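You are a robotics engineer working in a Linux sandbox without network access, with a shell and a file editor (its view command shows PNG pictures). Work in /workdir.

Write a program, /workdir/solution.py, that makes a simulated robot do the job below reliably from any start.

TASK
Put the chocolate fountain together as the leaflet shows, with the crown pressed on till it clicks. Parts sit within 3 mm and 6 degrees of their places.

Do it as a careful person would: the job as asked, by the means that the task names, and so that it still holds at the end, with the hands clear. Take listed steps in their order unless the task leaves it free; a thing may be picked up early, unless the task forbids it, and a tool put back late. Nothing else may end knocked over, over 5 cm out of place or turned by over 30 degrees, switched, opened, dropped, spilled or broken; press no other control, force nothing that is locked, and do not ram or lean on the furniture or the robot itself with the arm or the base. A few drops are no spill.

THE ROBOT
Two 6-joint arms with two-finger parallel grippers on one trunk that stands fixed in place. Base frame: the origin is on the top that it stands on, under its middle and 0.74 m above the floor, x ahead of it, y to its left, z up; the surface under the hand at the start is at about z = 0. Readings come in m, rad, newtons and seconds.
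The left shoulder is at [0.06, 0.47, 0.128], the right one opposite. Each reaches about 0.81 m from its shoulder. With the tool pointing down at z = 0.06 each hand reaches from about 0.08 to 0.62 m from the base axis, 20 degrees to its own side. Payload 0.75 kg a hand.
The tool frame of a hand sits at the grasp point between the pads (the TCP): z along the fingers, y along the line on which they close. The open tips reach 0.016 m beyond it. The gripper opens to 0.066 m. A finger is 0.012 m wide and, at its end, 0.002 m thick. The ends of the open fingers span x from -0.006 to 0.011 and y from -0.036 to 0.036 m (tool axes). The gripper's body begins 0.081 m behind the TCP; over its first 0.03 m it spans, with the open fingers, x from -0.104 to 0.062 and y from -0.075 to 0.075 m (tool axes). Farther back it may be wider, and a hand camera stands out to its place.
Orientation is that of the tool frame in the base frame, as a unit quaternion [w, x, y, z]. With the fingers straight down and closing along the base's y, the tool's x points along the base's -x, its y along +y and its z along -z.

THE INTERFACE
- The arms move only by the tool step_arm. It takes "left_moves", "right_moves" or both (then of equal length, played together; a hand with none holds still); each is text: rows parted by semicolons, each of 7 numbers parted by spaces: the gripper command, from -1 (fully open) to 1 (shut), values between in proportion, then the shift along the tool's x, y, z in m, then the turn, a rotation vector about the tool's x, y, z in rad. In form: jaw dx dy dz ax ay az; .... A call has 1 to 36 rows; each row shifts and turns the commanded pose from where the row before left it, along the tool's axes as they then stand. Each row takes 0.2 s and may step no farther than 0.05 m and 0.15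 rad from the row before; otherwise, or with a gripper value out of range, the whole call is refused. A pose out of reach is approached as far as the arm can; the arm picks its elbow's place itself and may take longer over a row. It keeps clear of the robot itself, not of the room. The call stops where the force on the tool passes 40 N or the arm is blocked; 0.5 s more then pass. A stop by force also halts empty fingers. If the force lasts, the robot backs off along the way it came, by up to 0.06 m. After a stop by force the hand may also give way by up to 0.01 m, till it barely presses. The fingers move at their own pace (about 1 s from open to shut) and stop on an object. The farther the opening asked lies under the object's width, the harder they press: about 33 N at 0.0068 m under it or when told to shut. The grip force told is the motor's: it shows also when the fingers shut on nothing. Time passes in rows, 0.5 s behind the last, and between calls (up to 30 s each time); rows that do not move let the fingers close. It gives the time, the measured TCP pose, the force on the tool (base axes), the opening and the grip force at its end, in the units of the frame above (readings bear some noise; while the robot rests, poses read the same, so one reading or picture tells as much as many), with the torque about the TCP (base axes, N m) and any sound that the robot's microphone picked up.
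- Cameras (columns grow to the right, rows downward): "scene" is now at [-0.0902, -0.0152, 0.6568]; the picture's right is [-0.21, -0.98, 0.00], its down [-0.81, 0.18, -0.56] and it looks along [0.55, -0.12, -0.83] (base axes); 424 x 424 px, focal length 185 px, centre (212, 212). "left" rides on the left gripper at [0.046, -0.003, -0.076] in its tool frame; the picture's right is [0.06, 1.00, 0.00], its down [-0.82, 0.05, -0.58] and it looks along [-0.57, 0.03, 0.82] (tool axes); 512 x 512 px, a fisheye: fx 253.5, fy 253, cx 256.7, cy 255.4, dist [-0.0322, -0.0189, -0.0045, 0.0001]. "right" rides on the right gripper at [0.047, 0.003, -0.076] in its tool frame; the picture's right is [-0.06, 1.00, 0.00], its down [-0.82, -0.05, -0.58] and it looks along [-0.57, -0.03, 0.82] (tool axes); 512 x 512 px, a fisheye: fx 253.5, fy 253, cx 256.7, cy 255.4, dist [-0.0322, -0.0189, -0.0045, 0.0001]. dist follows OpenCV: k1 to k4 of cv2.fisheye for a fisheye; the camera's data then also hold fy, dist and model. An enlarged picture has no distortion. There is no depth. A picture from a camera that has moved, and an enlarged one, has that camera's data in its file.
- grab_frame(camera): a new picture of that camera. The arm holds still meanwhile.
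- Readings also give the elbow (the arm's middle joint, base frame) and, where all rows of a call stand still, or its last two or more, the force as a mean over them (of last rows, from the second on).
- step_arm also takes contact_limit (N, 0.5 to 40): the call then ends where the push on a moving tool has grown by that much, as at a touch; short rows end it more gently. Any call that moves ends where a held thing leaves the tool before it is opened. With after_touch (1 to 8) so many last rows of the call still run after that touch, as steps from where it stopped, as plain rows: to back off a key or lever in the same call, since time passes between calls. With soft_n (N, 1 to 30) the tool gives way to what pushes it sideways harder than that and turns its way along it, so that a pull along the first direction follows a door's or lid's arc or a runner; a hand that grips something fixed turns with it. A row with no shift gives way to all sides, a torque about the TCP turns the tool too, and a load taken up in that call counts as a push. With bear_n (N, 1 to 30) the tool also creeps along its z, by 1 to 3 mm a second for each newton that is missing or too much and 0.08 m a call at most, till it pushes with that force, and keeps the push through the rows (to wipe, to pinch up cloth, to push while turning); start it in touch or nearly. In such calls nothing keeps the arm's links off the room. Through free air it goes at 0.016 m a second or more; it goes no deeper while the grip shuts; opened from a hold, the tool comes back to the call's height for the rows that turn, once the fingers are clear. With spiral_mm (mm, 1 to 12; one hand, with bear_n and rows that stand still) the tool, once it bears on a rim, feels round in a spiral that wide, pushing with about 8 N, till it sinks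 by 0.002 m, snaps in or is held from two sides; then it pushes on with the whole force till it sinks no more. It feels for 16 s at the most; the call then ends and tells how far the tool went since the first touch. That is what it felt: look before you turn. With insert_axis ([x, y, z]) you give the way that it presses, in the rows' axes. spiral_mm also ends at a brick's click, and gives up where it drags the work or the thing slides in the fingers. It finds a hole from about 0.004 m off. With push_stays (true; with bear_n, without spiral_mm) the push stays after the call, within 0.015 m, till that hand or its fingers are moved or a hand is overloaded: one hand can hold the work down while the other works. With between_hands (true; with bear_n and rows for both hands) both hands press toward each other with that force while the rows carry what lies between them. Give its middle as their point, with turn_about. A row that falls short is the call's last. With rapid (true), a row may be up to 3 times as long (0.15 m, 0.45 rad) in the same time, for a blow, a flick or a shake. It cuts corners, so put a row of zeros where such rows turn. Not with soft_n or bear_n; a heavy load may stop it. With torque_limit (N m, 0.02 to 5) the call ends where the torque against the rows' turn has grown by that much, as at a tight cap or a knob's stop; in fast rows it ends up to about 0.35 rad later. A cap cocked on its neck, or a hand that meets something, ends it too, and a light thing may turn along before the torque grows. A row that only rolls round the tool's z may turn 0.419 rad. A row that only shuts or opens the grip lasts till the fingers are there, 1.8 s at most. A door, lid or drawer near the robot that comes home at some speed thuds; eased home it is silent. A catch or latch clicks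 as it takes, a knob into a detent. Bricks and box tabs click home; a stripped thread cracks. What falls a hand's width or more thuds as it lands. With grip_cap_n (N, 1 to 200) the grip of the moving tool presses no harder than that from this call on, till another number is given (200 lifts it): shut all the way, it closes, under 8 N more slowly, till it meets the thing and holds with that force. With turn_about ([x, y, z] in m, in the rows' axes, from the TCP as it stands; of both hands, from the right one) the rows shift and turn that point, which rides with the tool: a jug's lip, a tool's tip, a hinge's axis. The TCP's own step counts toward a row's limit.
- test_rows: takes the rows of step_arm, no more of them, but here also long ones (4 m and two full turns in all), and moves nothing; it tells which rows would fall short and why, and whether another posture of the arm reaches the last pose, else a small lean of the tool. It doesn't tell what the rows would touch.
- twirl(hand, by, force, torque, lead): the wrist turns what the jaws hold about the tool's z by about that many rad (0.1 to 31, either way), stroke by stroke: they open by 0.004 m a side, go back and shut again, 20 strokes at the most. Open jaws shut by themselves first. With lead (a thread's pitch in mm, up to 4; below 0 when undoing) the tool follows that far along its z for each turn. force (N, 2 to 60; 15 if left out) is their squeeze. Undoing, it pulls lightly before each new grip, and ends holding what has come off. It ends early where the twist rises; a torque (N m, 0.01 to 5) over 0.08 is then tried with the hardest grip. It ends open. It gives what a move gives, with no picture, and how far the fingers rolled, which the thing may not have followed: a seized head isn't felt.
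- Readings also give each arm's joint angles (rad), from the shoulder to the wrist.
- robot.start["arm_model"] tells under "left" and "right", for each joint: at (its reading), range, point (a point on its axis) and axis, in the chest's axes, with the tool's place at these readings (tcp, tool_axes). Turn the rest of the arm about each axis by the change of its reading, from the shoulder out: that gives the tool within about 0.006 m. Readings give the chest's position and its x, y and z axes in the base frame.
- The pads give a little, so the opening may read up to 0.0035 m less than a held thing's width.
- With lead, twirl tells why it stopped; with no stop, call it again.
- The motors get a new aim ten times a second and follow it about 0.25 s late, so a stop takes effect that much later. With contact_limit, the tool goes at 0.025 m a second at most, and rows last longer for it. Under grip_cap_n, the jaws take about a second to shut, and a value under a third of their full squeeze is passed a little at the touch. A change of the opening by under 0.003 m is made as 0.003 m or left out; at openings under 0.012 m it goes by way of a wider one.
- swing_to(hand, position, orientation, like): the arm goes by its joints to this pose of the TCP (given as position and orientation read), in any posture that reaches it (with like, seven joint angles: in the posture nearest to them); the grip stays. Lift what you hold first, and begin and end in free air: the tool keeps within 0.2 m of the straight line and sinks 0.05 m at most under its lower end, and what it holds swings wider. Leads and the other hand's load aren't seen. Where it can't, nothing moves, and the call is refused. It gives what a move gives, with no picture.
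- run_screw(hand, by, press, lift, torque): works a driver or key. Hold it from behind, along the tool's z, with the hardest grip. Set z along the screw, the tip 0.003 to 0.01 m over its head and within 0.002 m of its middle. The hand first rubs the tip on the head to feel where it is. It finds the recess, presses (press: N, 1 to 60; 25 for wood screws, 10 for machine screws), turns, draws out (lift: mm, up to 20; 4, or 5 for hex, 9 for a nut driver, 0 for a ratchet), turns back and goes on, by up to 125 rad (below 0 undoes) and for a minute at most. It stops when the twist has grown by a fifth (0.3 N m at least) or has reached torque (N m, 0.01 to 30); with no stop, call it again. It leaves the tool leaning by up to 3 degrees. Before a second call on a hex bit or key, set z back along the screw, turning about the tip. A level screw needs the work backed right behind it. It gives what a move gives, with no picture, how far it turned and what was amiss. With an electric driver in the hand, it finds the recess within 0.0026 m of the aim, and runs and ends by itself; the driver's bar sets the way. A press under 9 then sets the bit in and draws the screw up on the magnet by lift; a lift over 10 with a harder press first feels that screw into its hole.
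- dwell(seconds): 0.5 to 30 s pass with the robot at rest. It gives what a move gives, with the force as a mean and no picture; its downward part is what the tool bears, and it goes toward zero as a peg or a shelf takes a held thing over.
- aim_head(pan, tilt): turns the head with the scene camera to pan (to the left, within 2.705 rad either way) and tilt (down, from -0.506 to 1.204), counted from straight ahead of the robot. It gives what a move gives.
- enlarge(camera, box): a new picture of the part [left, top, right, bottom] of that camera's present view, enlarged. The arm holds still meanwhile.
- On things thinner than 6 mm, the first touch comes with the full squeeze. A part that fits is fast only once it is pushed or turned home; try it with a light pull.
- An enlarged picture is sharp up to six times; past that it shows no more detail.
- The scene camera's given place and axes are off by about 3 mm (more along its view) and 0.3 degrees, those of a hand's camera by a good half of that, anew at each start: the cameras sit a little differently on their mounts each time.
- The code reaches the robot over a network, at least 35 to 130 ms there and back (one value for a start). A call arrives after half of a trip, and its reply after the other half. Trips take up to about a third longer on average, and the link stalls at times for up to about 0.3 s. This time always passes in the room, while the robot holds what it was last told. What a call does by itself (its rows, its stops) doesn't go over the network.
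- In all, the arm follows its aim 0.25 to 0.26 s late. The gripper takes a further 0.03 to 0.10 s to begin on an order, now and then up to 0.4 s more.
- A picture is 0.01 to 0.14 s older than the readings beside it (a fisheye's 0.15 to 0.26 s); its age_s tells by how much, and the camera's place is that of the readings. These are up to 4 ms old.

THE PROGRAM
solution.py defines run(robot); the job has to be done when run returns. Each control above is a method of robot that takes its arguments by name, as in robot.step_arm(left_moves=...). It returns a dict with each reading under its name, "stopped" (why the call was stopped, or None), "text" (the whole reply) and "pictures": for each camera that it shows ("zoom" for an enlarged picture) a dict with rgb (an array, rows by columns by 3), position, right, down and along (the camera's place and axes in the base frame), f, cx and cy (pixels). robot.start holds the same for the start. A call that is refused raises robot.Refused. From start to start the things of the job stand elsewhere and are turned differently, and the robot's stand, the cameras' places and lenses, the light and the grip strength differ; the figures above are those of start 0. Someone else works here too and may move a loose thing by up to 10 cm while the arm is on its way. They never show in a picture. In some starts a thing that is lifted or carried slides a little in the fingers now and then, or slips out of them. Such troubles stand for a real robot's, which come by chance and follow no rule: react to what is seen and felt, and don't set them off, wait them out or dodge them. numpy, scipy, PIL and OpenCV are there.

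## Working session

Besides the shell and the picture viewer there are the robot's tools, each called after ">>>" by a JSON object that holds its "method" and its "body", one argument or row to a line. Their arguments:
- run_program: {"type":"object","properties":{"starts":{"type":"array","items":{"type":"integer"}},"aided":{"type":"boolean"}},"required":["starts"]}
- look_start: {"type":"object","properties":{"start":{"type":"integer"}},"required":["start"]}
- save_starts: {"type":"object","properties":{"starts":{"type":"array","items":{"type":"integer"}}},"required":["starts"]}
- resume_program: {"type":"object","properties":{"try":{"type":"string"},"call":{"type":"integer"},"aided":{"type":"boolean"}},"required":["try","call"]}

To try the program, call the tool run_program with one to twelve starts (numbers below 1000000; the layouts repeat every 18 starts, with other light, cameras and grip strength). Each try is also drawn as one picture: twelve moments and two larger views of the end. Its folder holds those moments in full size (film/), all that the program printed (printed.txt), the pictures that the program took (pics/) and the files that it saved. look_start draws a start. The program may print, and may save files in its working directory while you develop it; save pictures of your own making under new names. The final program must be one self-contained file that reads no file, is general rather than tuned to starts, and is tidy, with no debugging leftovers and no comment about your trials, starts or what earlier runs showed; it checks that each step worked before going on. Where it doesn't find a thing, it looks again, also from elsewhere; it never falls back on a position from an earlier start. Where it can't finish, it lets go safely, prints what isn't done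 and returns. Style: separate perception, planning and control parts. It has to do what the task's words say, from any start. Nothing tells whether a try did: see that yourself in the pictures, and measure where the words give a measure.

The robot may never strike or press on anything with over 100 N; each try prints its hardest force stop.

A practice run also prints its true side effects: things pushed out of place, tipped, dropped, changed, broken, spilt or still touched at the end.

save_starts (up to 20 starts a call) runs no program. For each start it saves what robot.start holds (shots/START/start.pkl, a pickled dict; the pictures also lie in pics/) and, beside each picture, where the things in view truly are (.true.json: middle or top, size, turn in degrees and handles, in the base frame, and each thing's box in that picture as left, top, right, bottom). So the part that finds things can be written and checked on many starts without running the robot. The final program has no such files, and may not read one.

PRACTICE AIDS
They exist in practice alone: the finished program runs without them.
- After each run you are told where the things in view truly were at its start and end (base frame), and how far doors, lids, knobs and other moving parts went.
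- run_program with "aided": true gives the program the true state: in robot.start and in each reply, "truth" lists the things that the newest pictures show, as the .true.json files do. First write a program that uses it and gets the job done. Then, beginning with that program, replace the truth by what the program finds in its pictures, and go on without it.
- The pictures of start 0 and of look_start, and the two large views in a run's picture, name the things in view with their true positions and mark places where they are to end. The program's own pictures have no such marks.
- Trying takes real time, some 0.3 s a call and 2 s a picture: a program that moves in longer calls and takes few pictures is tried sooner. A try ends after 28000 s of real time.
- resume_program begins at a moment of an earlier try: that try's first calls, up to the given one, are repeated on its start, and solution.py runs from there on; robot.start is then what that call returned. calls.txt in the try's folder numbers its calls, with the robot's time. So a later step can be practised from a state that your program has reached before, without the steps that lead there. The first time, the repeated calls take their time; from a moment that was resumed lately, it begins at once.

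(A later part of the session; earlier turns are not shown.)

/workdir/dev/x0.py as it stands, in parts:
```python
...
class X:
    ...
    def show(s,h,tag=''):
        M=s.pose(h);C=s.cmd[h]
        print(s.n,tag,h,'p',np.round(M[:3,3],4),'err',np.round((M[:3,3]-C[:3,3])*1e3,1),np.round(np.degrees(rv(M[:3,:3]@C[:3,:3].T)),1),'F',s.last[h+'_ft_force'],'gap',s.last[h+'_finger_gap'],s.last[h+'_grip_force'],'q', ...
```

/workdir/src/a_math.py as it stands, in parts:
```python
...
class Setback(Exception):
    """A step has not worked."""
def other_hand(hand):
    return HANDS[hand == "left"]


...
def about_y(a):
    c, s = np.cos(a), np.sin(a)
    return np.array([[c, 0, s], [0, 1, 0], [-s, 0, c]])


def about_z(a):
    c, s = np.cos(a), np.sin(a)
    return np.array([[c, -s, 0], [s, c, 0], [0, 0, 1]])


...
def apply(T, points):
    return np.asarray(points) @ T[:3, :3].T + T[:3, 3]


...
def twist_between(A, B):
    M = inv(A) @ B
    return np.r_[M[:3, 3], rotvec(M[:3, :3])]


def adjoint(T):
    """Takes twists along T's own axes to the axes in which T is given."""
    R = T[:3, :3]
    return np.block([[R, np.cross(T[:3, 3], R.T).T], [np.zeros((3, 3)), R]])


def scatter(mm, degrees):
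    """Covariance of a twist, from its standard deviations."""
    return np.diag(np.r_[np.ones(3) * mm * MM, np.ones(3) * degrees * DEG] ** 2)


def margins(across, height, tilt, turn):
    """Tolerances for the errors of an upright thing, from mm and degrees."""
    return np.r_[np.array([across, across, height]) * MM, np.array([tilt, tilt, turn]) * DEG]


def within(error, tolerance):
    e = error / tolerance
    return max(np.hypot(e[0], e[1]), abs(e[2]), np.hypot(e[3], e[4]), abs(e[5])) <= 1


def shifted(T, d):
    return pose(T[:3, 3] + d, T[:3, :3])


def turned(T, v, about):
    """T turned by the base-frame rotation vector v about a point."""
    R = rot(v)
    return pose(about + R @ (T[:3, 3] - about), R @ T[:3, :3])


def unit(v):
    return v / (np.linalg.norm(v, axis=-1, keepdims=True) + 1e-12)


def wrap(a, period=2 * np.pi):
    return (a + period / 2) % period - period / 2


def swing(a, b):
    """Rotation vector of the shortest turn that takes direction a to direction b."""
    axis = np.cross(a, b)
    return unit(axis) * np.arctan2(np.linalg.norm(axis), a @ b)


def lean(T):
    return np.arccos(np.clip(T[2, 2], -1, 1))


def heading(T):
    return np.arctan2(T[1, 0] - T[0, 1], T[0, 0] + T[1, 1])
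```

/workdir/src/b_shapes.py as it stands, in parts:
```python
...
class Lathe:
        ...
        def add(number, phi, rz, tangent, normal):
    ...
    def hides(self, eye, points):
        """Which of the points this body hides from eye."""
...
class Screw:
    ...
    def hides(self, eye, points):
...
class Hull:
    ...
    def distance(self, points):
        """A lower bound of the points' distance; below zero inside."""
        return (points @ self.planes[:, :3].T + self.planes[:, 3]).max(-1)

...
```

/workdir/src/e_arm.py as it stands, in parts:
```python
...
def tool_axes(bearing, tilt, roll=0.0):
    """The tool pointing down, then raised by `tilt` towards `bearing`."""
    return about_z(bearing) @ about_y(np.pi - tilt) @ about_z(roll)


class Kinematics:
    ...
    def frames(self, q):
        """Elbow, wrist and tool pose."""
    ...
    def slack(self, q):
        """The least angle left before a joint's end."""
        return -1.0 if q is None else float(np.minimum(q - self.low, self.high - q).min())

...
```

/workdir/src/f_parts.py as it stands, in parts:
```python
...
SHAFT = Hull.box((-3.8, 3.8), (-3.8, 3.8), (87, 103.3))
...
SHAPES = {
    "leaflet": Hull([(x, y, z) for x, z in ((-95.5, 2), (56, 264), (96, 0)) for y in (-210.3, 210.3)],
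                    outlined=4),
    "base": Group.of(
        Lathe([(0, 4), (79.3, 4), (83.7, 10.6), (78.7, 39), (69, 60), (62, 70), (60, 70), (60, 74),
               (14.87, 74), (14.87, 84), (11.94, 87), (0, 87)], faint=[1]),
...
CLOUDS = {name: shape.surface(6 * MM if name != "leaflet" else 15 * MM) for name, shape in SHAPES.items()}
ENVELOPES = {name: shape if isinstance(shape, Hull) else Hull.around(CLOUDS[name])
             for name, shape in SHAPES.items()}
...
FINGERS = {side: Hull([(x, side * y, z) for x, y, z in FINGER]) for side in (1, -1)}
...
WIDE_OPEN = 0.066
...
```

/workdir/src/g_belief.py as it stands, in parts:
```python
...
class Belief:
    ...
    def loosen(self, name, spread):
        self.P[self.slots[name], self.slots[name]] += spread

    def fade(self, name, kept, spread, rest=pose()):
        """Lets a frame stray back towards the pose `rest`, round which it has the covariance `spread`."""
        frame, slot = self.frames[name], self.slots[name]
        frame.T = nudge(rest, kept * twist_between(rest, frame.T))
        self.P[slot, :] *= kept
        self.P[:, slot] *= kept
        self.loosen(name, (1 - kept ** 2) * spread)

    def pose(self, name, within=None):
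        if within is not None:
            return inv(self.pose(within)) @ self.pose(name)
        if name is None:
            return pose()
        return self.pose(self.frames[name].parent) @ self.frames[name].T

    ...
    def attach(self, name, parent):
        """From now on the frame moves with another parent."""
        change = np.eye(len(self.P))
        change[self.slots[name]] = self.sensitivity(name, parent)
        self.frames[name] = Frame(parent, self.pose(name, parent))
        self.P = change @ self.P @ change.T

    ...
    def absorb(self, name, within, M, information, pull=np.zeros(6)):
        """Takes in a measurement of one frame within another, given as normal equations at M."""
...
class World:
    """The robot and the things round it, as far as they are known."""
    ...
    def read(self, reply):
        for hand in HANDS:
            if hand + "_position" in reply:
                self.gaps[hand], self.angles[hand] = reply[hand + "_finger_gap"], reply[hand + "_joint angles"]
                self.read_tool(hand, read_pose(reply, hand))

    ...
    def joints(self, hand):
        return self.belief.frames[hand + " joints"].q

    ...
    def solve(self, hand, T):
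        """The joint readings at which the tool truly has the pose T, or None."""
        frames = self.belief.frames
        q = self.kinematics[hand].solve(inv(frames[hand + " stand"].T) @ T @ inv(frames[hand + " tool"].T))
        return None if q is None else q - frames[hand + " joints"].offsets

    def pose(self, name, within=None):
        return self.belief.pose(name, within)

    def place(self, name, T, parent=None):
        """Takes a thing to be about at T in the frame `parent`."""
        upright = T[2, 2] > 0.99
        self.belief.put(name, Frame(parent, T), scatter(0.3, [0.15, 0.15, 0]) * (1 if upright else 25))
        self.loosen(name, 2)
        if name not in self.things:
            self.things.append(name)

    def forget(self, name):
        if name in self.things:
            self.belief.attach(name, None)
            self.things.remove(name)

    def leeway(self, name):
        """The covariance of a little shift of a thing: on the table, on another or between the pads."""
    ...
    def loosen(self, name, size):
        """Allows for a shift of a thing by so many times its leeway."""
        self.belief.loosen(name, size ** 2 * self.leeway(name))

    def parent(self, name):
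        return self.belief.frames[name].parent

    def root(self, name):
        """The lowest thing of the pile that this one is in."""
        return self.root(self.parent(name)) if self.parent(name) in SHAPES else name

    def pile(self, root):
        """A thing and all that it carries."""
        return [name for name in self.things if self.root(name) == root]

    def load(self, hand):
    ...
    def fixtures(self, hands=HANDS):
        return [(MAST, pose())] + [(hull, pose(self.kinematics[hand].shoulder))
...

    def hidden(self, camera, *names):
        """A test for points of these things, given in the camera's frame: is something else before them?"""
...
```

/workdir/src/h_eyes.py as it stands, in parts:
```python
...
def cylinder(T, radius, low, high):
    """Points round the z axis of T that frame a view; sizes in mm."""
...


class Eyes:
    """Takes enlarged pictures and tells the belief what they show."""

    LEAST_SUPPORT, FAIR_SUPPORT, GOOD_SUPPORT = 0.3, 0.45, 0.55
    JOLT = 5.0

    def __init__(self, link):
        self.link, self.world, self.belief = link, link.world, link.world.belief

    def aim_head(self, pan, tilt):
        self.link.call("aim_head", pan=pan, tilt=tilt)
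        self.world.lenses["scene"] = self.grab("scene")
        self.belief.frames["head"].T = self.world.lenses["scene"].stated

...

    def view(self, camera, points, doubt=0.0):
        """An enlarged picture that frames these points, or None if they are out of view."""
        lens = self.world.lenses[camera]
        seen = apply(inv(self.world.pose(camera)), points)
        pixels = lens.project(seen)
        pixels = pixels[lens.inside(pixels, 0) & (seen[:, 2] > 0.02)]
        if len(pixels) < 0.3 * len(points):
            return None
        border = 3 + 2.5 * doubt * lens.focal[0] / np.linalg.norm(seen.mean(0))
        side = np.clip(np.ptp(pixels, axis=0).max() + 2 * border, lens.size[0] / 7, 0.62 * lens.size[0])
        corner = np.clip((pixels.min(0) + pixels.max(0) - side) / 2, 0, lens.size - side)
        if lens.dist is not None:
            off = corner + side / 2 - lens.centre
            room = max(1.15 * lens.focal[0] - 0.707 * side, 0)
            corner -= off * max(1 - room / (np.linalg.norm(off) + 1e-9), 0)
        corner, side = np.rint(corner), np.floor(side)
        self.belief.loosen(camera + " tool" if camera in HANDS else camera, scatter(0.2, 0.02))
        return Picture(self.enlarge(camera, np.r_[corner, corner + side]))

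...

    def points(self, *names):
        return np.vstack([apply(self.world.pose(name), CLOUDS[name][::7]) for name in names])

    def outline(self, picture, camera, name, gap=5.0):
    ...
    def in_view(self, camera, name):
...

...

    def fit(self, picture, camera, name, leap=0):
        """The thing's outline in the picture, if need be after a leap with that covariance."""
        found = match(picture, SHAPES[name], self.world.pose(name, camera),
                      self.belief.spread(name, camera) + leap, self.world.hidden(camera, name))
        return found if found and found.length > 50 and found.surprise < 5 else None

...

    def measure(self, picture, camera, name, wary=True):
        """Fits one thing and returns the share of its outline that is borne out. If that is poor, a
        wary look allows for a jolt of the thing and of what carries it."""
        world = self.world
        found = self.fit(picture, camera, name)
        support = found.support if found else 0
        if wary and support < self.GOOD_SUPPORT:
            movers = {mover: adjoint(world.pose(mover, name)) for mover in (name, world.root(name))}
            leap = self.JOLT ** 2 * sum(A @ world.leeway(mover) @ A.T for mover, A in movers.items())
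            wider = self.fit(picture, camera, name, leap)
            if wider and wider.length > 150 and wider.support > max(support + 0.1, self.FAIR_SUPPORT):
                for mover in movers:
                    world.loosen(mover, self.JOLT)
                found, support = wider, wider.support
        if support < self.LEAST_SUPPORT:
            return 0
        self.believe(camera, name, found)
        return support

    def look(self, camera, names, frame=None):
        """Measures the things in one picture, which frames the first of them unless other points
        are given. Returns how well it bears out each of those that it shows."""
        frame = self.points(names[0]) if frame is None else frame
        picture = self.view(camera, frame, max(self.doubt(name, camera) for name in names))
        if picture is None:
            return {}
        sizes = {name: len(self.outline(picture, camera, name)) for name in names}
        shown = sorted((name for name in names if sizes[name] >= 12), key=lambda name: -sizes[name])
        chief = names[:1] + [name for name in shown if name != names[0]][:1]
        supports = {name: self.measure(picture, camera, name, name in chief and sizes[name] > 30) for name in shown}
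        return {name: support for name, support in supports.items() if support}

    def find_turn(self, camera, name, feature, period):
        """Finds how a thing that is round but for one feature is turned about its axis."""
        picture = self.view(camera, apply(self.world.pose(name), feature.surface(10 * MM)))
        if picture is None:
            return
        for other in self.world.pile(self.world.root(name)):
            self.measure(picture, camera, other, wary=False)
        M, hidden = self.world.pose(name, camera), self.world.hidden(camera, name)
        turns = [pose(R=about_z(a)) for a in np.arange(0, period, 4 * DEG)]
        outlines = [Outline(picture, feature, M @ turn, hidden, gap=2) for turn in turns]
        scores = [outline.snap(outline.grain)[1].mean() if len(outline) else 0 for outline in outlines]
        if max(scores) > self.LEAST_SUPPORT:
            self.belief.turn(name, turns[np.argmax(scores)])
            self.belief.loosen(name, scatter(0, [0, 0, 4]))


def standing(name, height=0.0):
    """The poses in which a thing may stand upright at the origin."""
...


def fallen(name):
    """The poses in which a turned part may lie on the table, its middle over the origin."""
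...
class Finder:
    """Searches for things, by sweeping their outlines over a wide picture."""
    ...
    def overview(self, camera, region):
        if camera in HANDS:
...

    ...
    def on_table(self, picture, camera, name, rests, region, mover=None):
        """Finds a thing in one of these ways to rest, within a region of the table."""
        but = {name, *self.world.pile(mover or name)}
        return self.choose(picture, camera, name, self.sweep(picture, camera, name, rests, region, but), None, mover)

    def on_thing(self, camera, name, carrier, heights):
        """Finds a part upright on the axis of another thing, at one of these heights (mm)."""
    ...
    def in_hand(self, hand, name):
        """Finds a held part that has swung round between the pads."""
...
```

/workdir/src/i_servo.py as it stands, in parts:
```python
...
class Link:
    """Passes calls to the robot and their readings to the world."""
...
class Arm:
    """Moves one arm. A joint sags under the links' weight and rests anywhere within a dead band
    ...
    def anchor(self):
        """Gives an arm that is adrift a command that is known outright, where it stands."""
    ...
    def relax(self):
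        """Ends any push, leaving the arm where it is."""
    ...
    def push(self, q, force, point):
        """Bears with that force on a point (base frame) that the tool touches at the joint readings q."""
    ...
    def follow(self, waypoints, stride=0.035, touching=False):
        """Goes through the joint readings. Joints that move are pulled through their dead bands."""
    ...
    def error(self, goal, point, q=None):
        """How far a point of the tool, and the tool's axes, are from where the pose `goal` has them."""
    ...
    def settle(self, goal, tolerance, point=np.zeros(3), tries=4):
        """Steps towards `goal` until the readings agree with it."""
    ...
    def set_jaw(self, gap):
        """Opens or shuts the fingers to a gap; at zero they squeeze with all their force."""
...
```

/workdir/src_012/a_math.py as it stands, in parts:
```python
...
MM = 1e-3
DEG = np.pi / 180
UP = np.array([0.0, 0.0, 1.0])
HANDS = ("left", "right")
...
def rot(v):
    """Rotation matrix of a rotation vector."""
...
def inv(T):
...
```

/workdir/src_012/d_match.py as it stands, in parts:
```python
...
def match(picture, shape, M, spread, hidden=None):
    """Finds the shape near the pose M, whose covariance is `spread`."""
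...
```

```bash
cd /workdir; python - <<'E'
def sub(f,a,b):
    s=open(f).read(); assert s.count(a)==1,(f,a); open(f,'w').write(s.replace(a,b))
f='src/h_eyes.py'
sub(f,'''        self.belief.loosen(camera + " tool" if camera in HANDS else camera, scatter(0.2, 0.02))
''','''        self.shake(camera, 1)
''')
sub(f,'''    def view(self, camera, points, doubt=0.0):''','''    def shake(self, camera, size):
        self.belief.loosen(camera + " tool" if camera in HANDS else camera, size ** 2 * scatter(0.2, 0.02))

    def view(self, camera, points, doubt=0.0):''')
sub(f,'''    def fit(self, picture, camera, name, leap=0):
        """The thing's outline in the picture, if need be after a leap with that covariance."""
        found = match(picture, SHAPES[name], self.world.pose(name, camera),
                      self.belief.spread(name, camera) + leap, self.world.hidden(camera, name))''','''    def fit(self, picture, camera, name):
        """The thing's outline in the picture, near where it is expected."""
        found = match(picture, SHAPES[name], self.world.pose(name, camera),
                      self.belief.spread(name, camera), self.world.hidden(camera, name))''')
sub(f,'''    def measure(self, picture, camera, name, wary=True):
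        """Fits one thing and returns the share of its outline that is borne out. If that is poor, a
        wary look allows for a jolt of the thing and of what carries it."""
        world = self.world
''','''    def jolt(self, camera, name):
        """Allows for a sudden shift of a thing, and of the pile that it is in."""
        self.world.loosen(name, 5)
        if self.world.root(name) != name:
            self.world.loosen(self.world.root(name), 3)
            self.shake(camera, 8)

    def measure(self, picture, camera, name, wary=False):
        """Fits one thing and returns the share of its outline that is borne out. If that is poor, a
        wary look tries whether a jolt explains the picture better."""
''')
sub(f,'''            movers = {mover: adjoint(world.pose(mover, name)) for mover in (name, world.root(name))}
            leap = self.JOLT ** 2 * sum(A @ world.leeway(mover) @ A.T for mover, A in movers.items())
            wider = self.fit(picture, camera, name, leap)
            if wider and wider.length > 150 and wider.support > max(support + 0.1, self.FAIR_SUPPORT):
                for mover in movers:
                    world.loosen(mover, self.JOLT)
                found, support = wider, wider.support
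''','''            calm = self.belief.P.copy()
            self.jolt(camera, name)
            wider = self.fit(picture, camera, name)
            if wider and wider.length > 150 and wider.support > max(support + 0.1, self.FAIR_SUPPORT):
                found, support = wider, wider.support
            else:
                self.belief.P = calm
''')
sub(f,'    JOLT = 5.0\n','')
sub(f,'''    def look(self, camera, names, frame=None):
        """Measures the things in one picture, which frames the first of them unless other points
        are given. Returns how well it bears out each of those that it shows."""
        frame = self.points(names[0]) if frame is None else frame
''','''    def look(self, camera, subjects, others=(), frame=None):
        """Measures things in one picture, warily for its subjects; it frames the first of these
        unless other points are given. Returns how well it bears out each thing that it shows."""
        names = list(dict.fromkeys([*subjects, *others]))
        frame = self.points(names[0]) if frame is None else frame
''')
sub(f,'''        chief = names[:1] + [name for name in shown if name != names[0]][:1]
        supports = {name: self.measure(picture, camera, name, name in chief and sizes[name] > 30) for name in shown}
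''','''        supports = {name: self.measure(picture, camera, name, name in subjects and sizes[name] > 30)
                    for name in shown}
''')
sub(f,'self.measure(picture, camera, other, wary=False)','self.measure(picture, camera, other)')
sub(f,'''    def points(self, *names):
        return np.vstack([apply(self.world.pose(name), CLOUDS[name][::7]) for name in names])
''','''    def points(self, name):
        return apply(self.world.pose(name), CLOUDS[name][::7])
''')
sub('src/g_belief.py','''    def pile(self, root):
        """A thing and all that it carries."""
        return [name for name in self.things if self.root(name) == root]
''','''    def pile(self, name):
        """The things that rest on one another with this one."""
        return [other for other in self.things if name in self.things and self.root(other) == self.root(name)]
''')
sub(f,'self.world.pile(self.world.root(name))','self.world.pile(name)')
sub(f,'''        but = {name, *self.world.pile(mover or name)}
''','''        but = {name, *(other for other in self.world.things if self.world.root(other) == (mover or name))}
''')
E
cat > src/j_plan.py <<'E'
# ======================================================================================
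# Planning: the leaflet's steps, grasps, viewpoints and routes
# ======================================================================================

@dataclasses.dataclass
class Seat:
    """A place for a part, `rise` above the foot of the thing `on`, or on the table; lengths in mm.

    The part is lowered from `clear` above it through the `gates`: the heights at which it could
    catch, each with the room that it has there. Its bore begins `mouth` above its foot. Seated, it
    can shift by about `play`, and lean by `rock` degrees."""
    on: str
    rise: float
    clear: float
    gates: tuple = ()
    mouth: float = 0.0
    play: float = 0.35
    rock: float = 0.4
    spot: tuple = (0, 0)


@dataclasses.dataclass
class Step:
    """One step of the leaflet. `holds` gives, for each way to hold the part, the height of the
    fingertips on it and its width there (mm); `tilts` the tool's tilts (degrees), best first."""
    part: str
    holds: tuple
    tilts: tuple
    seat: Seat
    clicks: bool = False


STEPS = (
    Step("basin", ((5, 36.5),), (25, 15, 32), Seat("base", 74, 50, ((13, 1.3),), play=0.2, rock=0.1)),
    Step("auger", ((132, 12),), (40, 30, 50, 20, 60), Seat("base", 87, 42, ((16.3, 0.5),), rock=0.6)),
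    Step("tower", ((90, 40.8), (54, 46.8)), (50, 57, 63, 43),
         Seat("basin", 2.8, 205, ((178, 3), (113, 1.2), (12.3, 1)), play=1, rock=0.25)),
    Step("large tier", ((25, 53),), (45, 52, 38, 58), Seat("tower", 30, 172, ((72, 1.5), (36, 0.6)), 20)),
    Step("middle tier", ((25, 47),), (45, 38, 52, 58), Seat("tower", 66, 136, ((80, 1.5), (36, 0.6)), 20)),
    Step("small tier", ((25, 41),), (45, 38, 52, 58), Seat("tower", 102, 100, ((44, 0.6),), 20)),
    Step("crown", ((8, 54),), (35, 45, 25, 55), Seat("tower", 159, 45, ((7, 0.5),), play=0.15), clicks=True),
    Step("guide", ((19, 17.8),), (35, 45, 25, 55), Seat("crown", 2.45, 45, ((16.5, 1), (7.7, 0.6)), play=0.2)),
)
SEATS = {step.part: step.seat for step in STEPS}
PEG = Seat("block", 14, 35, ((15, 0.5),))


@dataclasses.dataclass
class Grasp:
    """How a hand holds a part: raised by `tilt` from its axis, towards `bearing` in its frame."""
    hand: str
    tips: float
    width: float
    tilt: float
    bearing: float = 0.0

    @property
    def tool(self):
        """The tool's pose in the part's frame."""
        c, s = np.cos(self.tilt), np.sin(self.tilt)
        at = np.array([-max(16 * s - 5.5 * c - 3, 0), 0, self.tips + 16 * c + 5.5 * s]) * MM
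        return pose(about_z(self.bearing) @ at, tool_axes(self.bearing, self.tilt))

    @property
    def opening(self):
        return min((self.width + 22) * MM, WIDE_OPEN)


def backed(T, distance):
    """A tool pose drawn back along the fingers."""
    return T @ pose((0, 0, -distance))


class Planner:
    """Chooses poses and routes that keep the arms clear of everything known."""

    WALL = 0.76
    ROOM, ROOM_TO_SELF = 0.025, 0.036
    APPROACH, LIFT = 0.08, 0.04
    BEARINGS = np.arange(36) * 10 * DEG

    def __init__(self, world):
        self.world = world

    def obstacles(self, hand, but=(), other_arm=True):
        world, other = self.world, other_hand(hand)
        things = [apply(world.pose(name), CLOUDS[name]) for name in world.things
                  if name not in but and name != world.load(hand)]
        hulls = world.fixtures([other]) + (world.arm(other) if other_arm else [])
        return np.vstack(things + [apply(T, hull.cloud) for hull, T in hulls])

    def clearance(self, hand, q, points, gap=None, load=None, delicate=False):
        """The least distance of an arm, and of a load (name, pose in the tool), from the points, the
        wall, the table and its own stand; larger distances than 0.06 m are not told apart. In a
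        delicate move the fingertips may come close to the table."""
        *pieces, upper_arm, forearm = self.world.arm(hand, q, gap)
        if load:
            pieces.append((ENVELOPES[load[0]], self.world.tool(hand, q) @ load[1]))
        least = 0.06
        for hull, T in pieces:
            x, _, z = apply(T, hull.corners).T
            least = min(least, self.WALL - x.max(), z.min() * (4 if delicate and hull in FINGERS.values() else 1))
        own = np.vstack([apply(T, hull.cloud) for hull, T in self.world.fixtures([hand])[1:] + [upper_arm]])
        for group, cloud, extra in ((pieces + [upper_arm, forearm], points, 0), (pieces, own, self.ROOM_TO_SELF)):
            for hull, T in group:
                off = cloud - apply(T, hull.middle)
                near = np.einsum("ij,ij->i", off, off) < (hull.reach + least + extra) ** 2
                if near.any():
                    least = min(least, hull.distance(apply(inv(T), cloud[near])).min() - extra)
        return least

    def strain(self, hand, q):
        """How awkward a posture is; infinite near the limits of the joints and of the reach."""
        if self.world.kinematics[hand].slack(q) < 5 * DEG or q[4] < 13 * DEG or q[2] < 30 * DEG:
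            return np.inf
        elbow, roll, pitch, spin = q[2:] / DEG
        return ((roll / 90) ** 2 + (spin / 150) ** 2 + (max(32 - pitch, 0) / 16) ** 2
                + (max(55 - elbow, 0) / 25) ** 2)

    def cost(self, hand, poses, points, gap, least):
        """The cost of taking the hand through these poses."""
        postures = [self.world.solve(hand, T) for T in poses]
        strain = max(self.strain(hand, q) for q in postures)
        if strain == np.inf:
            return strain
        room = min(self.clearance(hand, q, points, gap, delicate=True) for q in postures)
        return np.inf if room < least else strain + (max(0.02 - room, 0) / 0.01) ** 2

    @staticmethod
    def blocks(pieces, eye, target):
        """Whether any of the pieces, fingers aside, is in the way of a view."""
        around = target + 0.02 * np.vstack([np.eye(3), -np.eye(3)])
        return any(hull.hides(apply(inv(T), eye), apply(inv(T), around)).any()
                   for hull, T in pieces if hull not in FINGERS.values())

    def seated(self, seat, height=0.0, yaw=0.0):
        """The pose of an upright part so far (m) above a seat. The lean of the thing under it is
        followed only a little way, so as not to push that over."""
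        T = self.world.pose(seat.on)
        tilt = swing(UP, T[:3, 2])
        axis = rot(unit(tilt) * min(np.linalg.norm(tilt), 0.7 * DEG))[:, 2]
        mouth = T[:3, 3] + np.r_[seat.spot, 0] + axis * ((seat.rise + seat.mouth) * MM + height)
        return pose(mouth - UP * seat.mouth * MM, about_z(heading(T) + yaw))

    def lookout(self, part, grasp):
        """The tool's pose from which a grasp begins: back from the part, and above its top."""
        T = backed(self.world.pose(part) @ grasp.tool, self.APPROACH)
        top = apply(self.world.pose(part), ENVELOPES[part].corners)[:, 2].max()
        return shifted(T, UP * max(top + 0.03 - T[2, 3], 0))

    def fetch_cost(self, part, grasp, points):
        T = self.world.pose(part) @ grasp.tool
        poses = [T, backed(T, 0.035), backed(T, self.APPROACH), shifted(T, self.LIFT * UP), self.lookout(part, grasp)]
        return self.cost(grasp.hand, poses, points, grasp.opening, 0.004)

    def fit_cost(self, hand, seat, tool, width, yaw, points):
        """The cost of seating a part at that yaw, the tool having the pose `tool` in its frame."""
        poses = [self.seated(seat, share * seat.clear * MM, yaw) @ tool for share in (0, 0.3, 1)]
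        poses += [backed(poses[0], back) for back in (0.03, self.APPROACH)]
        cost = self.cost(hand, poses, points, width + 0.008, 0.002)
        if cost < np.inf:
            pieces = self.world.arm(hand, self.world.solve(hand, poses[1]))
            cost += 0.7 * self.blocks(pieces, self.world.pose("scene")[:3, 3], self.seated(seat, 0.03)[:3, 3])
        return cost

    def grasp(self, step, failed, threaded):
        """The best way to take the step's part, unlike the hands and tool poses that have `failed`.
        If no hand can both fetch and fit it, one that can fetch it will do, to bring it nearer."""
        world, best, count = self.world, (np.inf, None), len(self.BEARINGS)
        turns = np.arange(0, count, count // 4 if step.part == "auger" else 1)
        for hand, (k, hold), (n, tilt) in itertools.product(HANDS, enumerate(step.holds), enumerate(step.tilts)):
            points = self.obstacles(hand, [step.part], other_arm=False)
            grasps = [Grasp(hand, *hold, tilt * DEG, bearing) for bearing in self.BEARINGS]
            fetches = [0.6 * self.fetch_cost(step.part, grasp, points) + 0.3 * n + k for grasp in grasps]
            if min(fetches) >= best[0]:
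                continue
            fits = np.array([self.fit_cost(hand, step.seat, grasps[0].tool, hold[1] * MM, yaw, points)
                             for yaw in self.BEARINGS])
            for i, (grasp, cost) in enumerate(zip(grasps, fetches)):
                T = world.pose(step.part) @ grasp.tool
                if threaded:
                    cost += self.fit_cost(hand, step.seat, grasp.tool, hold[1] * MM,
                                          heading(world.pose(step.part, step.seat.on)), points)
                else:
                    cost += min(fits[(i + turns) % count].min(), 30)
                cost += sum(0.5 + 3 * (np.linalg.norm(twist_between(T, B)[3:]) < 25 * DEG)
                            for side, B in failed if side == hand)
                best = min(best, (cost, grasp), key=lambda item: item[0])
        return best[1]

    def yaw(self, hand, seat):
        """The best yaw at which the hand can seat what it holds, or None."""
        part, points = self.world.load(hand), self.obstacles(hand, other_arm=False)
        tool, yaws = self.world.pose(hand + " tool", part), self.BEARINGS[::9 if part == "auger" else 1]
        costs = [self.fit_cost(hand, seat, tool, self.world.gaps[hand], yaw, points) for yaw in yaws]
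        return yaws[np.argmin(costs)] if min(costs) < np.inf else None

    def spare_seat(self, hand):
        """A free place for what the hand holds, near the middle where both arms reach, or None."""
        part, points = self.world.load(hand), self.obstacles(hand, other_arm=False)
        if part == "auger" and "block" in self.world.things and self.yaw(hand, PEG) is not None:
            return PEG
        spots = itertools.product(np.arange(0.12, 0.56, 0.04), np.arange(-0.6, 0.61, 0.04))
        for spot in sorted(spots, key=lambda spot: np.hypot(spot[0] - 0.32, spot[1])):
            seat = Seat(None, 0, 45, spot=spot)
            if ENVELOPES[part].distance(points - (*spot, 0)).min() > 0.05 and self.yaw(hand, seat) is not None:
                return seat
        return None

    def viewpoint(self, hand, target, avoid=(), across=None):
        """A posture in which the hand's camera sees a point, clear of the pieces `avoid`: from close
        by and across the bearing `across` if that is given, else from high above."""
        world, points = self.world, self.obstacles(hand)
        points = np.vstack([points] + [apply(T, hull.cloud) for hull, T in avoid])
        straight, scene, options = world.kinematics[hand].bearing(target), world.pose("scene")[:3, 3], []
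        for turn, rise, far in itertools.product(range(-75, 76, 15), (18, 28, 40, 55), (0.19, 0.23, 0.28, 0.35)):
            bearing = straight + turn * DEG
            eye = target - far * about_z(bearing) @ about_y(rise * DEG)[:, 0]
            T = pose(eye, tool_axes(bearing, (62 - rise) * DEG)) @ pose(-world.mounts[hand][:3, 3])
            q, width = world.solve(hand, T), far / 0.15 + rise / 30
            cost = -width if across is None else width + 1.5 * np.cos(bearing - across) ** 2
            options.append((cost + 0.3 * self.strain(hand, q), q, eye))
        for cost, q, eye in sorted(options, key=lambda item: item[0]):
            if (cost < np.inf and self.clearance(hand, q, points, WIDE_OPEN) > 0.035
                    and not self.blocks(avoid, eye, target) and not self.blocks(world.arm(hand, q), scene, target)):
                return q
        return None

    def rest(self, hand, waist=None, tilt=25 * DEG, height=0.32):
        """The folded posture of an arm, turned outwards unless `waist` is given."""
        kinematics = self.world.kinematics[hand]
        waist = 0.35 * np.sign(kinematics.shoulder[1]) if waist is None else waist
        at = kinematics.shoulder * (1, 1, 0) + about_z(waist) @ (0.14 + 0.2 * np.sin(tilt), 0, height)
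        return kinematics.solve(pose(at, tool_axes(waist, tilt)))

    def detours(self, hand, q):
        """Raised, drawn-in and folded postures near a posture."""
        world, T, inwards = self.world, self.world.tool(hand, q), about_z(q[0]) @ (-1, 0, 0)
        poses = [shifted(T, up * UP + back * inwards)
                 for up, back in ((0.05, 0), (0.12, 0), (0.2, 0), (0.05, 0.1), (0.12, 0.1), (0.22, 0.1))]
        poses += [backed(T, 0.06), shifted(T, 0.1 * UP - 0.06 * inwards)]
        aside = wrap(np.arctan2(-T[0, 1], T[1, 1]) - world.kinematics[hand].bearing(T[:3, 3]))
        if abs(aside) > 45 * DEG:
            poses += [shifted(turned(T, -share * aside * UP, T[:3, 3]), up * UP)
                      for share, up in ((0.3, 0.12), (0.3, 0.2), (0.6, 0.2), (0.6, 0.28))]
        tilt = min(np.arccos(-T[2, 2]), 60 * DEG)
        postures = [world.solve(hand, B) for B in poses] + [self.rest(hand, q[0], tilt, h) for h in (0.32, 0.44)]
        return [posture for posture in postures if self.strain(hand, posture) < np.inf]

    def route(self, hand, goal):
        """Postures that lead from the present one to `goal` on the shortest clear way, or None."""
        world, start = self.world, self.world.joints(hand)
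        name, points = world.load(hand), self.obstacles(hand)
        load = name and (name, world.pose(name, hand + " tool"))
        nodes = [start, goal] + self.detours(hand, start) + self.detours(hand, goal)
        ends = [(q, self.clearance(hand, q, points, load=load)) for q in (start, goal)]
        weights = np.array([2, 2, 1.5, 0.4, 0.6, 0.3])

        def clear(a, b, room):
            for q in np.linspace(a, b, int(np.linalg.norm((a - b) * weights) / 0.09) + 3)[1:-1]:
                needed = min([room] + [have - 0.003 + 0.04 * np.linalg.norm((q - end) * weights)
                                       for end, have in ends])
                if self.clearance(hand, q, points, load=load) < needed:
                    return False
                if load and lean(world.tool(hand, q) @ load[1]) > lean(world.pose(name)) + 35 * DEG:
                    return False
            return True

        for room in (self.ROOM, 0.4 * self.ROOM):
            queue, reached = [(0.0, [0])], set()
            while queue:
                length, path = heapq.heappop(queue)
                if path[-1] in reached or (len(path) > 1 and not clear(nodes[path[-2]], nodes[path[-1]], room)):
                    continue
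                if path[-1] == 1:
                    return [nodes[k] for k in path[1:]]
                reached.add(path[-1])
                for k in set(range(len(nodes))) - reached:
                    stretch = np.linalg.norm((nodes[k] - nodes[path[-1]]) * weights) + 0.1
                    heapq.heappush(queue, (length + stretch, path + [k]))
        return None


E
cat > src/k_job.py <<'E'
# ======================================================================================
# Control: keeping track of the things on the table
# ======================================================================================

class Workshop:
    """What all steps share: the arms, the eyes, the planner, the parts fitted so far (`stack`), the
    things whose place is in doubt (`lost`) and the parts that have been picked up (`handled`)."""

    THINGS = ("base", "basin", "leaflet", "large tier", "middle tier", "small tier", "block", "auger", "tower",
              "crown", "guide")
    LOOKOUTS = ((0.3, 0.2), (0.3, -0.2), (0.52, 0.2), (0.52, -0.2), (0.32, 0.5), (0.32, -0.5), (0.1, 0.2),
                (0.1, -0.2))

    def __init__(self, robot):
        self.world = World(robot.start)
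        self.belief, self.link = self.world.belief, Link(robot, self.world)
        self.eyes, self.planner = Eyes(self.link), Planner(self.world)
        self.finder = Finder(self.eyes)
        self.arms = {hand: Arm(self.link, hand) for hand in HANDS}
        self.stack, self.lost, self.handled = ["base"], set(self.THINGS), set()

    def travel(self, hand, goal):
        self.arms[hand].anchor()
        route = None if goal is None else self.planner.route(hand, goal)
        if route is None:
            raise Setback(f"there is no clear way for the {hand} arm")
        self.arms[hand].follow(route)

    def park(self, *hands):
        for hand in hands:
            rest = self.planner.rest(hand)
            if np.abs(self.arms[hand].q - rest).max() > 5 * DEG:
                self.travel(hand, rest)

    def survey(self):
        """Folds the arms out of view and looks for everything."""
        for hand, arm in self.arms.items():
            arm.anchor()
            raised = self.world.solve(hand, shifted(self.world.tool(hand), 0.04 * UP))
            with contextlib.suppress(Setback):
                arm.follow([q for q in (raised, self.planner.rest(hand, arm.q[0]), self.planner.rest(hand))
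                            if q is not None])
        self.eyes.aim_head(0.0, 1.05)
        picture = self.finder.overview("scene", Finder.TABLE)
        for name in self.THINGS:
            self.search("scene", name, Finder.TABLE, picture)

    def landmark(self, name):
        """What shows best where a thing is: the basin hides the base once it is on."""
        return "basin" if name == "base" and "basin" in self.stack else name

    def search(self, camera, name, region, picture=None):
        """Looks for a thing in a region, in all the ways in which it may have come to rest."""
        finder, mark, seat = self.finder, self.landmark(name), SEATS.get(name)
        picture = picture or finder.overview(camera, region)
        if mark != name:
            rest = shifted(self.world.pose(mark), -self.world.pose(mark)[:3, 3] * (1, 1, 0))
            found = finder.on_table(picture, camera, mark, [rest], region, name)
        elif name in self.handled:
            heights = [seat.rise + height for height, _ in ((0, 0), *seat.gates)]
            found = (finder.on_thing(camera, name, seat.on, heights)
                     or name == "auger" and finder.on_thing(camera, name, PEG.on, [PEG.rise])
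                     or finder.on_table(picture, camera, name, standing(name) + fallen(name), region))
        else:
            found = (name == "auger" and finder.on_thing(camera, name, PEG.on, [PEG.rise])
                     or finder.on_table(picture, camera, name, standing(name), region))
        if found:
            self.lost.discard(name)
        return found

    def locate(self, name):
        """Looks for a thing where it last was and then all over the table, with the head's camera
        and then with the hands'."""
        self.park(*HANDS)
        last = [self.world.pose(name)[:3, 3] * (1, 1, 0)] if name in self.belief.frames else []
        if any(self.search("scene", name, region)
               for region in [self.finder.region(point, 0.2) for point in last] + [Finder.TABLE]):
            return True
        views = [(hand, point) for point in last for hand in HANDS]
        for hand, point in views + [(HANDS[y < 0], np.array([x, y, 0])) for x, y in self.LOOKOUTS]:
            with contextlib.suppress(Setback):
                self.park(other_hand(hand))
                self.arms[hand].set_jaw(WIDE_OPEN)
                self.travel(hand, self.planner.viewpoint(hand, point))
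                if self.search(hand, name, self.finder.region(point, 0.2)):
                    return True
        return False

    def take_stock(self, names=THINGS):
        """Checks that things are still in their places, as far as the head sees them."""
        for name in names:
            mark = self.landmark(name)
            if (name in self.world.things and name not in self.stack[1:] and self.eyes.in_view("scene", mark)
                    and mark not in self.eyes.look("scene", [mark], self.world.pile(mark))):
                self.lost.add(name)

    def allow_for_play(self):
        """Allows for the little that the fitted parts may have shifted since the last look."""
        self.world.loosen("base", 0.08)
        for part in self.stack[1:]:
            seat, T = SEATS[part], self.belief.frames[part].T
            spread = scatter([seat.play, seat.play, 0.4], [seat.rock, seat.rock, 2 * (part == "auger")])
            self.belief.fade(part, 0.88, spread, pose(UP * seat.rise * MM, about_z(heading(T))))

    def offset(self, part):
        """How far a part is from its seat: to the side, in height and by its lean."""
        T = self.world.pose(part, SEATS[part].on)
        return np.hypot(*T[:2, 3]), T[2, 3] - SEATS[part].rise * MM, lean(T)

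    def is_seated(self, part):
        aside, height, tilt = self.offset(part)
        return aside < 2.7 * MM and abs(height) < 2.2 * MM and tilt < 4 * DEG

    def is_threaded(self, part):
        """Whether a part is on its way into its seat."""
        aside, height, tilt = self.offset(part)
        return aside < 0.015 and -0.01 < height < SEATS[part].clear * MM - 0.015 and tilt < 30 * DEG


# ======================================================================================
# Control: fetching a part and fitting it
# ======================================================================================

class Handling:
    """One attempt to fetch a part with a hand and to seat it."""

    HOVER, FEEL, STROKE = 3.5 * MM, 4 * MM, 9 * MM
    RETRIES = ((0, 0, 0), (0, 0, 0), (0.5, 0, 3), (-0.5, 0, -3), (0, 0.5, 6), (0, -0.5, -6))

    def __init__(self, shop, step, grasp):
        self.shop, self.step, self.grasp = shop, step, grasp
        self.world, self.eyes, self.planner = shop.world, shop.eyes, shop.planner
        self.part, self.hand, self.arm = step.part, grasp.hand, shop.arms[grasp.hand]
        self.tool, self.cameras = self.hand + " tool", ["scene"]
        self.seat, self.yaw, self.bias = step.seat, 0.0, pose()

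    def run(self):
        self.fetch()
        if self.shop.is_threaded(self.part):
            self.yaw = heading(self.world.pose(self.part, self.seat.on))
            if self.part == "auger":
                self.yaw -= wrap(self.yaw, 90 * DEG)
        else:
            self.lift()
            self.carry(self.seat)
        self.watch()
        self.insert()
        if self.step.clicks and not self.shop.link.clicks:
            self.press()
        self.let_go()

    # ---- picking up ----

    def sight(self):
        """Looks at the part with the hand's camera, and checks that the grasp is still possible."""
        if self.part not in self.eyes.look(self.hand, [self.part], self.world.pile(self.part)):
            self.shop.lost.add(self.part)
            raise Setback(f"the {self.part} is not where it was")
        points = self.planner.obstacles(self.hand, [self.part])
        if self.planner.fetch_cost(self.part, self.grasp, points) == np.inf:
            raise Setback(f"the {self.part} cannot be taken from this side")

    def fetch(self):
        self.shop.park(other_hand(self.hand))
        self.arm.set_jaw(self.grasp.opening)
        self.shop.travel(self.hand, self.world.solve(self.hand, self.planner.lookout(self.part, self.grasp)))
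        self.shop.take_stock(name for name in ("base", "auger", "tower") if name != self.part)
        if self.shop.lost:
            raise Setback("something has been moved")
        for back, across in ((Planner.APPROACH, 6), (0.035, 2), (0, 1.2), (0, 1)):
            self.sight()
            self.arm.settle(backed(self.world.pose(self.part) @ self.grasp.tool, back),
                            margins(across, max(across, 1.2), 0.6 + 0.4 * across, 3))
        self.shop.handled.add(self.part)
        self.arm.set_jaw(0)
        if abs(self.world.gaps[self.hand] / MM - self.grasp.width + 1.2) > 4:
            raise Setback(f"the fingers have not got the {self.part}")
        self.take_hold()

    def take_hold(self):
        """From now on the part moves with the tool, midway between the fingers."""
        self.world.loosen(self.part, 0.7)
        self.world.belief.attach(self.part, self.tool)
        self.world.loosen(self.part, 1)
        G, point = self.world.pose(self.part, self.tool), UP * (self.grasp.tips + 8) * MM
        h = np.r_[G[1, :3], np.cross(point, G[1, :3])] / (0.4 * MM)
        self.world.belief.absorb(self.part, self.tool, G, np.outer(h, h), -h * apply(G, point)[1] / (0.4 * MM))

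    def check_hold(self, slide, others=()):
        """Looks at how the part lies in the fingers, as it may have slid by about so many mm."""
        if self.world.gaps[self.hand] < 3 * MM:
            self.world.forget(self.part)
            raise Setback(f"the {self.part} has slipped out")
        self.world.loosen(self.part, slide)
        frame = cylinder(self.world.pose(self.part), min(ENVELOPES[self.part].reach / MM, 40), -15, 45)
        seen = self.eyes.look(self.hand, [self.part, *others[:1]], others, frame)
        if self.part not in seen and not self.shop.finder.in_hand(self.hand, self.part):
            raise Setback(f"the {self.part} is not seen in the hand")

    def lift(self):
        if self.step.clicks:
            self.shop.link.clicks = 0
        self.arm.step(shifted(self.world.tool(self.hand), Planner.LIFT * UP))
        self.check_hold(2)

    # ---- taking it there ----

    def goal(self, height):
        """The tool's pose that holds the part upright so far (m) above its seat."""
        return self.planner.seated(self.seat, height, self.yaw) @ self.bias @ self.world.pose(self.tool, self.part)

    def mouth(self):
        """The mouth of the part's bore, in the tool's frame."""
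        return apply(self.world.pose(self.part, self.tool), UP * self.seat.mouth * MM)

    def height(self):
        """How far the part is above its seat."""
        return self.world.pose(self.part, self.seat.on)[2, 3] - self.seat.rise * MM

    def carry(self, seat):
        yaw = seat and self.planner.yaw(self.hand, seat)
        if yaw is None:
            raise Setback(f"the {self.part} cannot be set down as it is held")
        self.seat, self.yaw, self.bias = seat, yaw, pose()
        self.shop.travel(self.hand, self.world.solve(self.hand, self.goal(seat.clear * MM)))
        self.check_hold(3)

    def watch(self):
        """Takes the other hand's camera to where it sees the part go in from the side."""
        other, T = other_hand(self.hand), self.goal(0)
        postures = [self.world.solve(self.hand, B) for B in (T, backed(T, Planner.APPROACH))]
        avoid = [piece for q in postures if q is not None for piece in self.world.arm(self.hand, q)]
        target = self.planner.seated(self.seat, (self.seat.gates[-1][0] + self.seat.mouth + 4) * MM)[:3, 3]
        viewpoint = self.planner.viewpoint(other, target, avoid, np.arctan2(T[1, 2], T[0, 2]))
        with contextlib.suppress(Setback):
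            self.shop.arms[other].set_jaw(WIDE_OPEN)
            self.shop.travel(other, viewpoint)
            self.cameras = ["scene", other]

    # ---- putting it in ----

    def observe(self):
        """Looks at the part and at what it is to go on, with all cameras."""
        self.shop.allow_for_play()
        below = list(dict.fromkeys([self.seat.on] + self.world.pile(self.seat.on)))
        self.check_hold(0.5, below)
        radius = np.abs(ENVELOPES[self.part].corners[:, 0]).max() / MM
        frame = cylinder(self.world.pose(self.part), np.clip(radius, 25, 60), -45, 45)
        seen = [name for camera in self.cameras
                for name in self.eyes.look(camera, below[:1], below + [self.part], frame)]
        return bool(set(seen) & set(below))

    def tolerance(self, across):
        slender = self.part in ("tower", "auger")
        return margins(across, 2.0, 0.6 if slender else 1.0, 1.2 if self.part == "auger" else 8)

    def move(self, height, across, touching=False):
        self.arm.step(self.goal(height), self.tolerance(across), self.mouth(), 0.005, touching)

    def line_up(self, height, across):
        """Brings the part over its seat, at that height, by what the cameras show."""
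        tolerance = self.tolerance(max(across, 1))
        for _ in range(5):
            if not self.observe():
                self.shop.take_stock(["base"])
                if "base" in self.shop.lost:
                    raise Setback("the fountain is not where it was")
            near = within(self.arm.error(self.goal(height), self.mouth()), 3 * tolerance)
            self.arm.settle(self.goal(height), tolerance, self.mouth(), tries=3)
            if near:
                return

    def descend(self, height, across, touching):
        """Lowers the part in short strokes, aiming anew where it sticks; tells whether it got there."""
        stuck = 0
        while self.height() > max(height + 2 * MM, 0.7 * MM) and stuck < 3:
            before = self.height()
            strokes = np.ceil((before - height) / (self.FEEL if stuck else self.STROKE))
            self.move(before - (before - height) / strokes, across, touching)
            stuck = stuck + 1 if self.height() > before - MM else 0
        return stuck < 3

    def feel_through(self, contact, across):
        """Tries to get the part past the height at which it could catch. Where it does catch, it
        bears lightly while it is aimed anew."""
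        for _ in range(4):
            self.move(contact - self.FEEL, across, touching=True)
            if self.height() < contact - 2 * MM:
                self.check_hold(0.7)
                return self.height() < contact - 1.5 * MM
        return False

    def insert(self):
        touching = False
        if self.height() > self.seat.clear * MM - 0.015:
            self.line_up(self.seat.clear * MM, 2.5)
        for contact, across in ((contact * MM, across) for contact, across in self.seat.gates):
            if self.height() > contact - 3 * MM:
                self.descend(contact + self.HOVER, max(across, 1), touching)
                for x, y, turn in self.RETRIES:
                    self.bias = pose((x * MM, y * MM, 0), about_z(turn * DEG))
                    self.line_up(contact + self.HOVER, across)
                    if self.feel_through(contact, across):
                        break
                    self.eyes.shake(self.hand, 4)
                else:
                    raise Setback(f"the {self.part} catches")
            touching = across < 1
        self.bias[:3, 3] = 0
        for _ in range(3):
            self.descend(-2.5 * MM, 0.7, touching=True)
            self.eyes.shake(self.hand, 4)
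            self.observe()
            if self.height() < 1.6 * MM:
                return
            self.line_up(self.height() + self.HOVER, 0.7)
        raise Setback(f"the {self.part} does not go down")

    def press(self):
        """Presses the part straight down, harder and harder, till it clicks."""
        q = self.arm.q
        point = apply(self.arm.kinematics.tool(q), apply(self.world.pose(self.part, self.tool), UP * 7 * MM))
        with contextlib.suppress(Setback):
            for force in range(5, 56, 5):
                self.arm.push(q, -force * UP, point)
                if self.shop.link.clicks:
                    break

    # ---- letting go ----

    def release(self, carrier):
        """Opens the fingers and draws the hand back."""
        self.arm.relax()
        self.arm.set_jaw(min((self.grasp.width + 12) * MM, WIDE_OPEN))
        if self.world.load(self.hand):
            self.world.belief.attach(self.part, carrier)
            self.world.loosen(self.part, 2)
        self.arm.step(backed(self.world.tool(self.hand), Planner.APPROACH))

    def let_go(self):
        self.release(self.seat.on)
        self.shop.allow_for_play()
        seen = [name for camera in [self.hand] + self.cameras
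                for name in self.eyes.look(camera, [self.part], self.world.pile(self.part))]
        if self.part not in seen:
            self.shop.lost.add(self.part)
            raise Setback(f"the {self.part} is not seen in its seat")

    def set_aside(self):
        """Takes the held part off the fountain and over a free place, or back onto its peg."""
        self.arm.relax()
        if self.shop.is_threaded(self.part):
            top = self.seat.clear * MM
            for height in np.linspace(self.height(), top, int((top - self.height()) / 0.015) + 2)[1:]:
                self.move(height, 1, touching=True)
        self.shop.park(other_hand(self.hand))
        self.cameras = ["scene"]
        self.carry(self.planner.spare_seat(self.hand))
        if self.seat.gates:
            self.watch()
            self.insert()

    def sink(self):
        """Lowers the held part straight down till it rests."""
        T = self.world.tool(self.hand)
        drop = apply(self.world.pose(self.part), ENVELOPES[self.part].corners)[:, 2].min() + 3 * MM
        for depth in np.linspace(0, drop, int(drop / 0.008) + 2)[1:]:
            self.arm.step(shifted(T, -depth * UP), touching=True)
            if self.world.tool(self.hand)[2, 3] > T[2, 3] - depth + 5 * MM:
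                break

    def abandon(self):
        """After a setback: sets a held part down safely, and takes the hand away."""
        for action in (self.set_aside, self.sink):
            if self.world.load(self.hand):
                with contextlib.suppress(Setback):
                    action()
        if self.arm.jaw == 1:
            self.shop.lost.add(self.part)
            self.release(None)
        elif self.part in self.world.things:
            T = self.world.tool(self.hand)
            if np.linalg.norm(T[:3, 3] - (self.world.pose(self.part) @ self.grasp.tool)[:3, 3]) < 0.05:
                self.arm.step(backed(T, 0.06))


# ======================================================================================
# Control: the job
# ======================================================================================

class Job:
    """Works through the leaflet, trying a step again after a setback."""

    ATTEMPTS = 7

    def __init__(self, robot):
        self.shop = Workshop(robot)
        self.attempts = {step.part: 0 for step in STEPS}
        self.failed = {step.part: [] for step in STEPS}

    def is_done(self, step):
        shop = self.shop
        return (step.part in shop.world.things and step.part not in shop.lost
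                and shop.world.parent(step.part) == step.seat.on and shop.is_seated(step.part)
                and (not step.clicks or shop.link.clicks > 0))

    def prepare(self, step):
        """Makes sure of where the things are; the fountain and the step's part have to be found."""
        shop = self.shop
        shop.take_stock()
        needed = ("base", step.part)
        for name in shop.THINGS:
            if name in shop.lost or name in needed and name not in shop.world.things:
                if not shop.locate(name) and name in needed:
                    shop.handled.update(needed[1:])
                    raise Setback(f"the {name} is not found")
                shop.lost.discard(name)
        if step.part == "auger":
            shop.eyes.find_turn("scene", "base", SHAFT, 90 * DEG)

    def attempt(self, step):
        shop = self.shop
        self.prepare(step)
        if not self.is_done(step):
            grasp = shop.planner.grasp(step, self.failed[step.part], shop.is_threaded(step.part))
            if grasp is None:
                raise Setback(f"neither hand can take the {step.part}")
            handling, T = Handling(shop, step, grasp), shop.world.pose(step.part) @ grasp.tool
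            try:
                handling.run()
            except Setback:
                if not shop.lost and step.part in shop.world.things:
                    self.failed[step.part].append((grasp.hand, T))
                handling.abandon()
                raise
        if not self.is_done(step):
            raise Setback(f"the {step.part} is not home")
        shop.stack.append(step.part)

    def review(self):
        """Folds the arms away and takes back the last steps if their parts have come out of place."""
        shop = self.shop
        shop.park(*HANDS)
        while len(shop.stack) > 1:
            top = shop.stack[-1]
            shop.allow_for_play()
            seen = shop.eyes.look("scene", [top], shop.stack)
            if top in seen and shop.is_seated(top):
                return
            if not seen:
                shop.take_stock(["base"])
                if "base" in shop.lost:
                    return
            shop.lost.add(shop.stack.pop())
            if seen.keys() - {top}:
                return

    def run(self):
        shop, trouble = self.shop, None
        shop.survey()
        while len(shop.stack) <= len(STEPS):
            step = STEPS[len(shop.stack) - 1]
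            self.attempts[step.part] += 1
            if self.attempts[step.part] > self.ATTEMPTS:
                break
            try:
                self.attempt(step)
                if step is STEPS[-1]:
                    self.review()
            except (Setback, np.linalg.LinAlgError) as setback:
                trouble = setback
                with contextlib.suppress(Setback):
                    self.review()
        missing = [step.part for step in STEPS if step.part not in shop.stack]
        print(f"Not fitted: {', '.join(missing)} ({trouble})." if missing else "The fountain is put together.")


def run(robot):
    Job(robot).run()
E
cat dev/t10.py
```

```text
from lib import *
def true_world(i):
    w=World(pickle.load(open(f'/workdir/shots/{i}/start.pkl','rb')));TT=truths(i)
    for n in SHAPES:
        t=TT.get(TN.get(n,n)) or dict(name='leaflet',centre=[.67,.2,0],yaw=-90,foot_top_z=[0]);w.place(n,true_pose(t),scatter(1,1))
    P=Planner(w)
    for h in HANDS: w.belief.frames[h+' joints'].q=P.rest(h)
    return w,P
def setq(w,h,q): w.belief.frames[h+' joints'].q=q
if __name__=='__main__':
  for i in map(int,sys.argv[1:]):
    w,P=true_world(i);print('start',i)
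    for st in STEPS:
        t=time.time();G=P.grasps(st);t=time.time()-t
        if not G: print('  ',st.part,'NONE')
        else:
            g=G[0];h=g.hand;o=other_hand(h);foot=w.pose(st.part)[:3,3];seat=P.seat(st);t1=time.time()
            r1=P.route(h,w.solve(h,g.tool(foot,g.fetch,P.APPROACH)));qp=w.solve(h,g.tool(foot,g.fetch));setq(w,h,qp);w.gaps[h]=g.width*MM
            w.belief.attach(st.part,h+' tool');setq(w,h,w.solve(h,g.tool(foot+.04*UP,g.fetch)))
            qt=w.solve(h,g.tool(seat+st.gates[0][0]*MM*UP,g.fit));r2=P.route(h,qt);setq(w,h,qt)
            qs=w.solve(h,g.tool(seat,g.fit));avoid=w.arm(h,qs)+w.arm(h,w.solve(h,g.tool(seat,g.fit,P.APPROACH)))+[(ENVELOPES[st.part],pose(seat))]*0
            tg=seat+st.gates[-1][0]*MM*UP;v=P.viewpoint(o,tg,avoid,g.fit);r3=v is not None and P.route(o,v)
            vv=''
            if v is not None:
                e=apply(w.tool(o,v),w.mounts[o][:3,3])-tg;vv=f'far {np.linalg.norm(e):.2f} rise {np.arcsin(unit(e)[2])/DEG:.0f} across {abs(wrap(np.arctan2(-e[1],-e[0])-g.fit))/DEG:.0f}'
            print(f'   {st.part:11s} n={len(G)} {h:5s} tips {g.tips} tilt {g.tilt/DEG:.0f} pick {np.round(qp[2:5]/DEG)} fit {np.round(qs[2:5]/DEG)} top {np.round(qt[2:5]/DEG)} routes {r1 and len(r1)} {r2 and len(r2)} {r3 and len(r3)} {vv} t {t:.1f} {time.time()-t1:.1f}')
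            setq(w,h,P.rest(h));w.gaps[h]=.066
        w.place(st.part,pose(UP*st.seat*MM),scatter(1,1),st.on)
```

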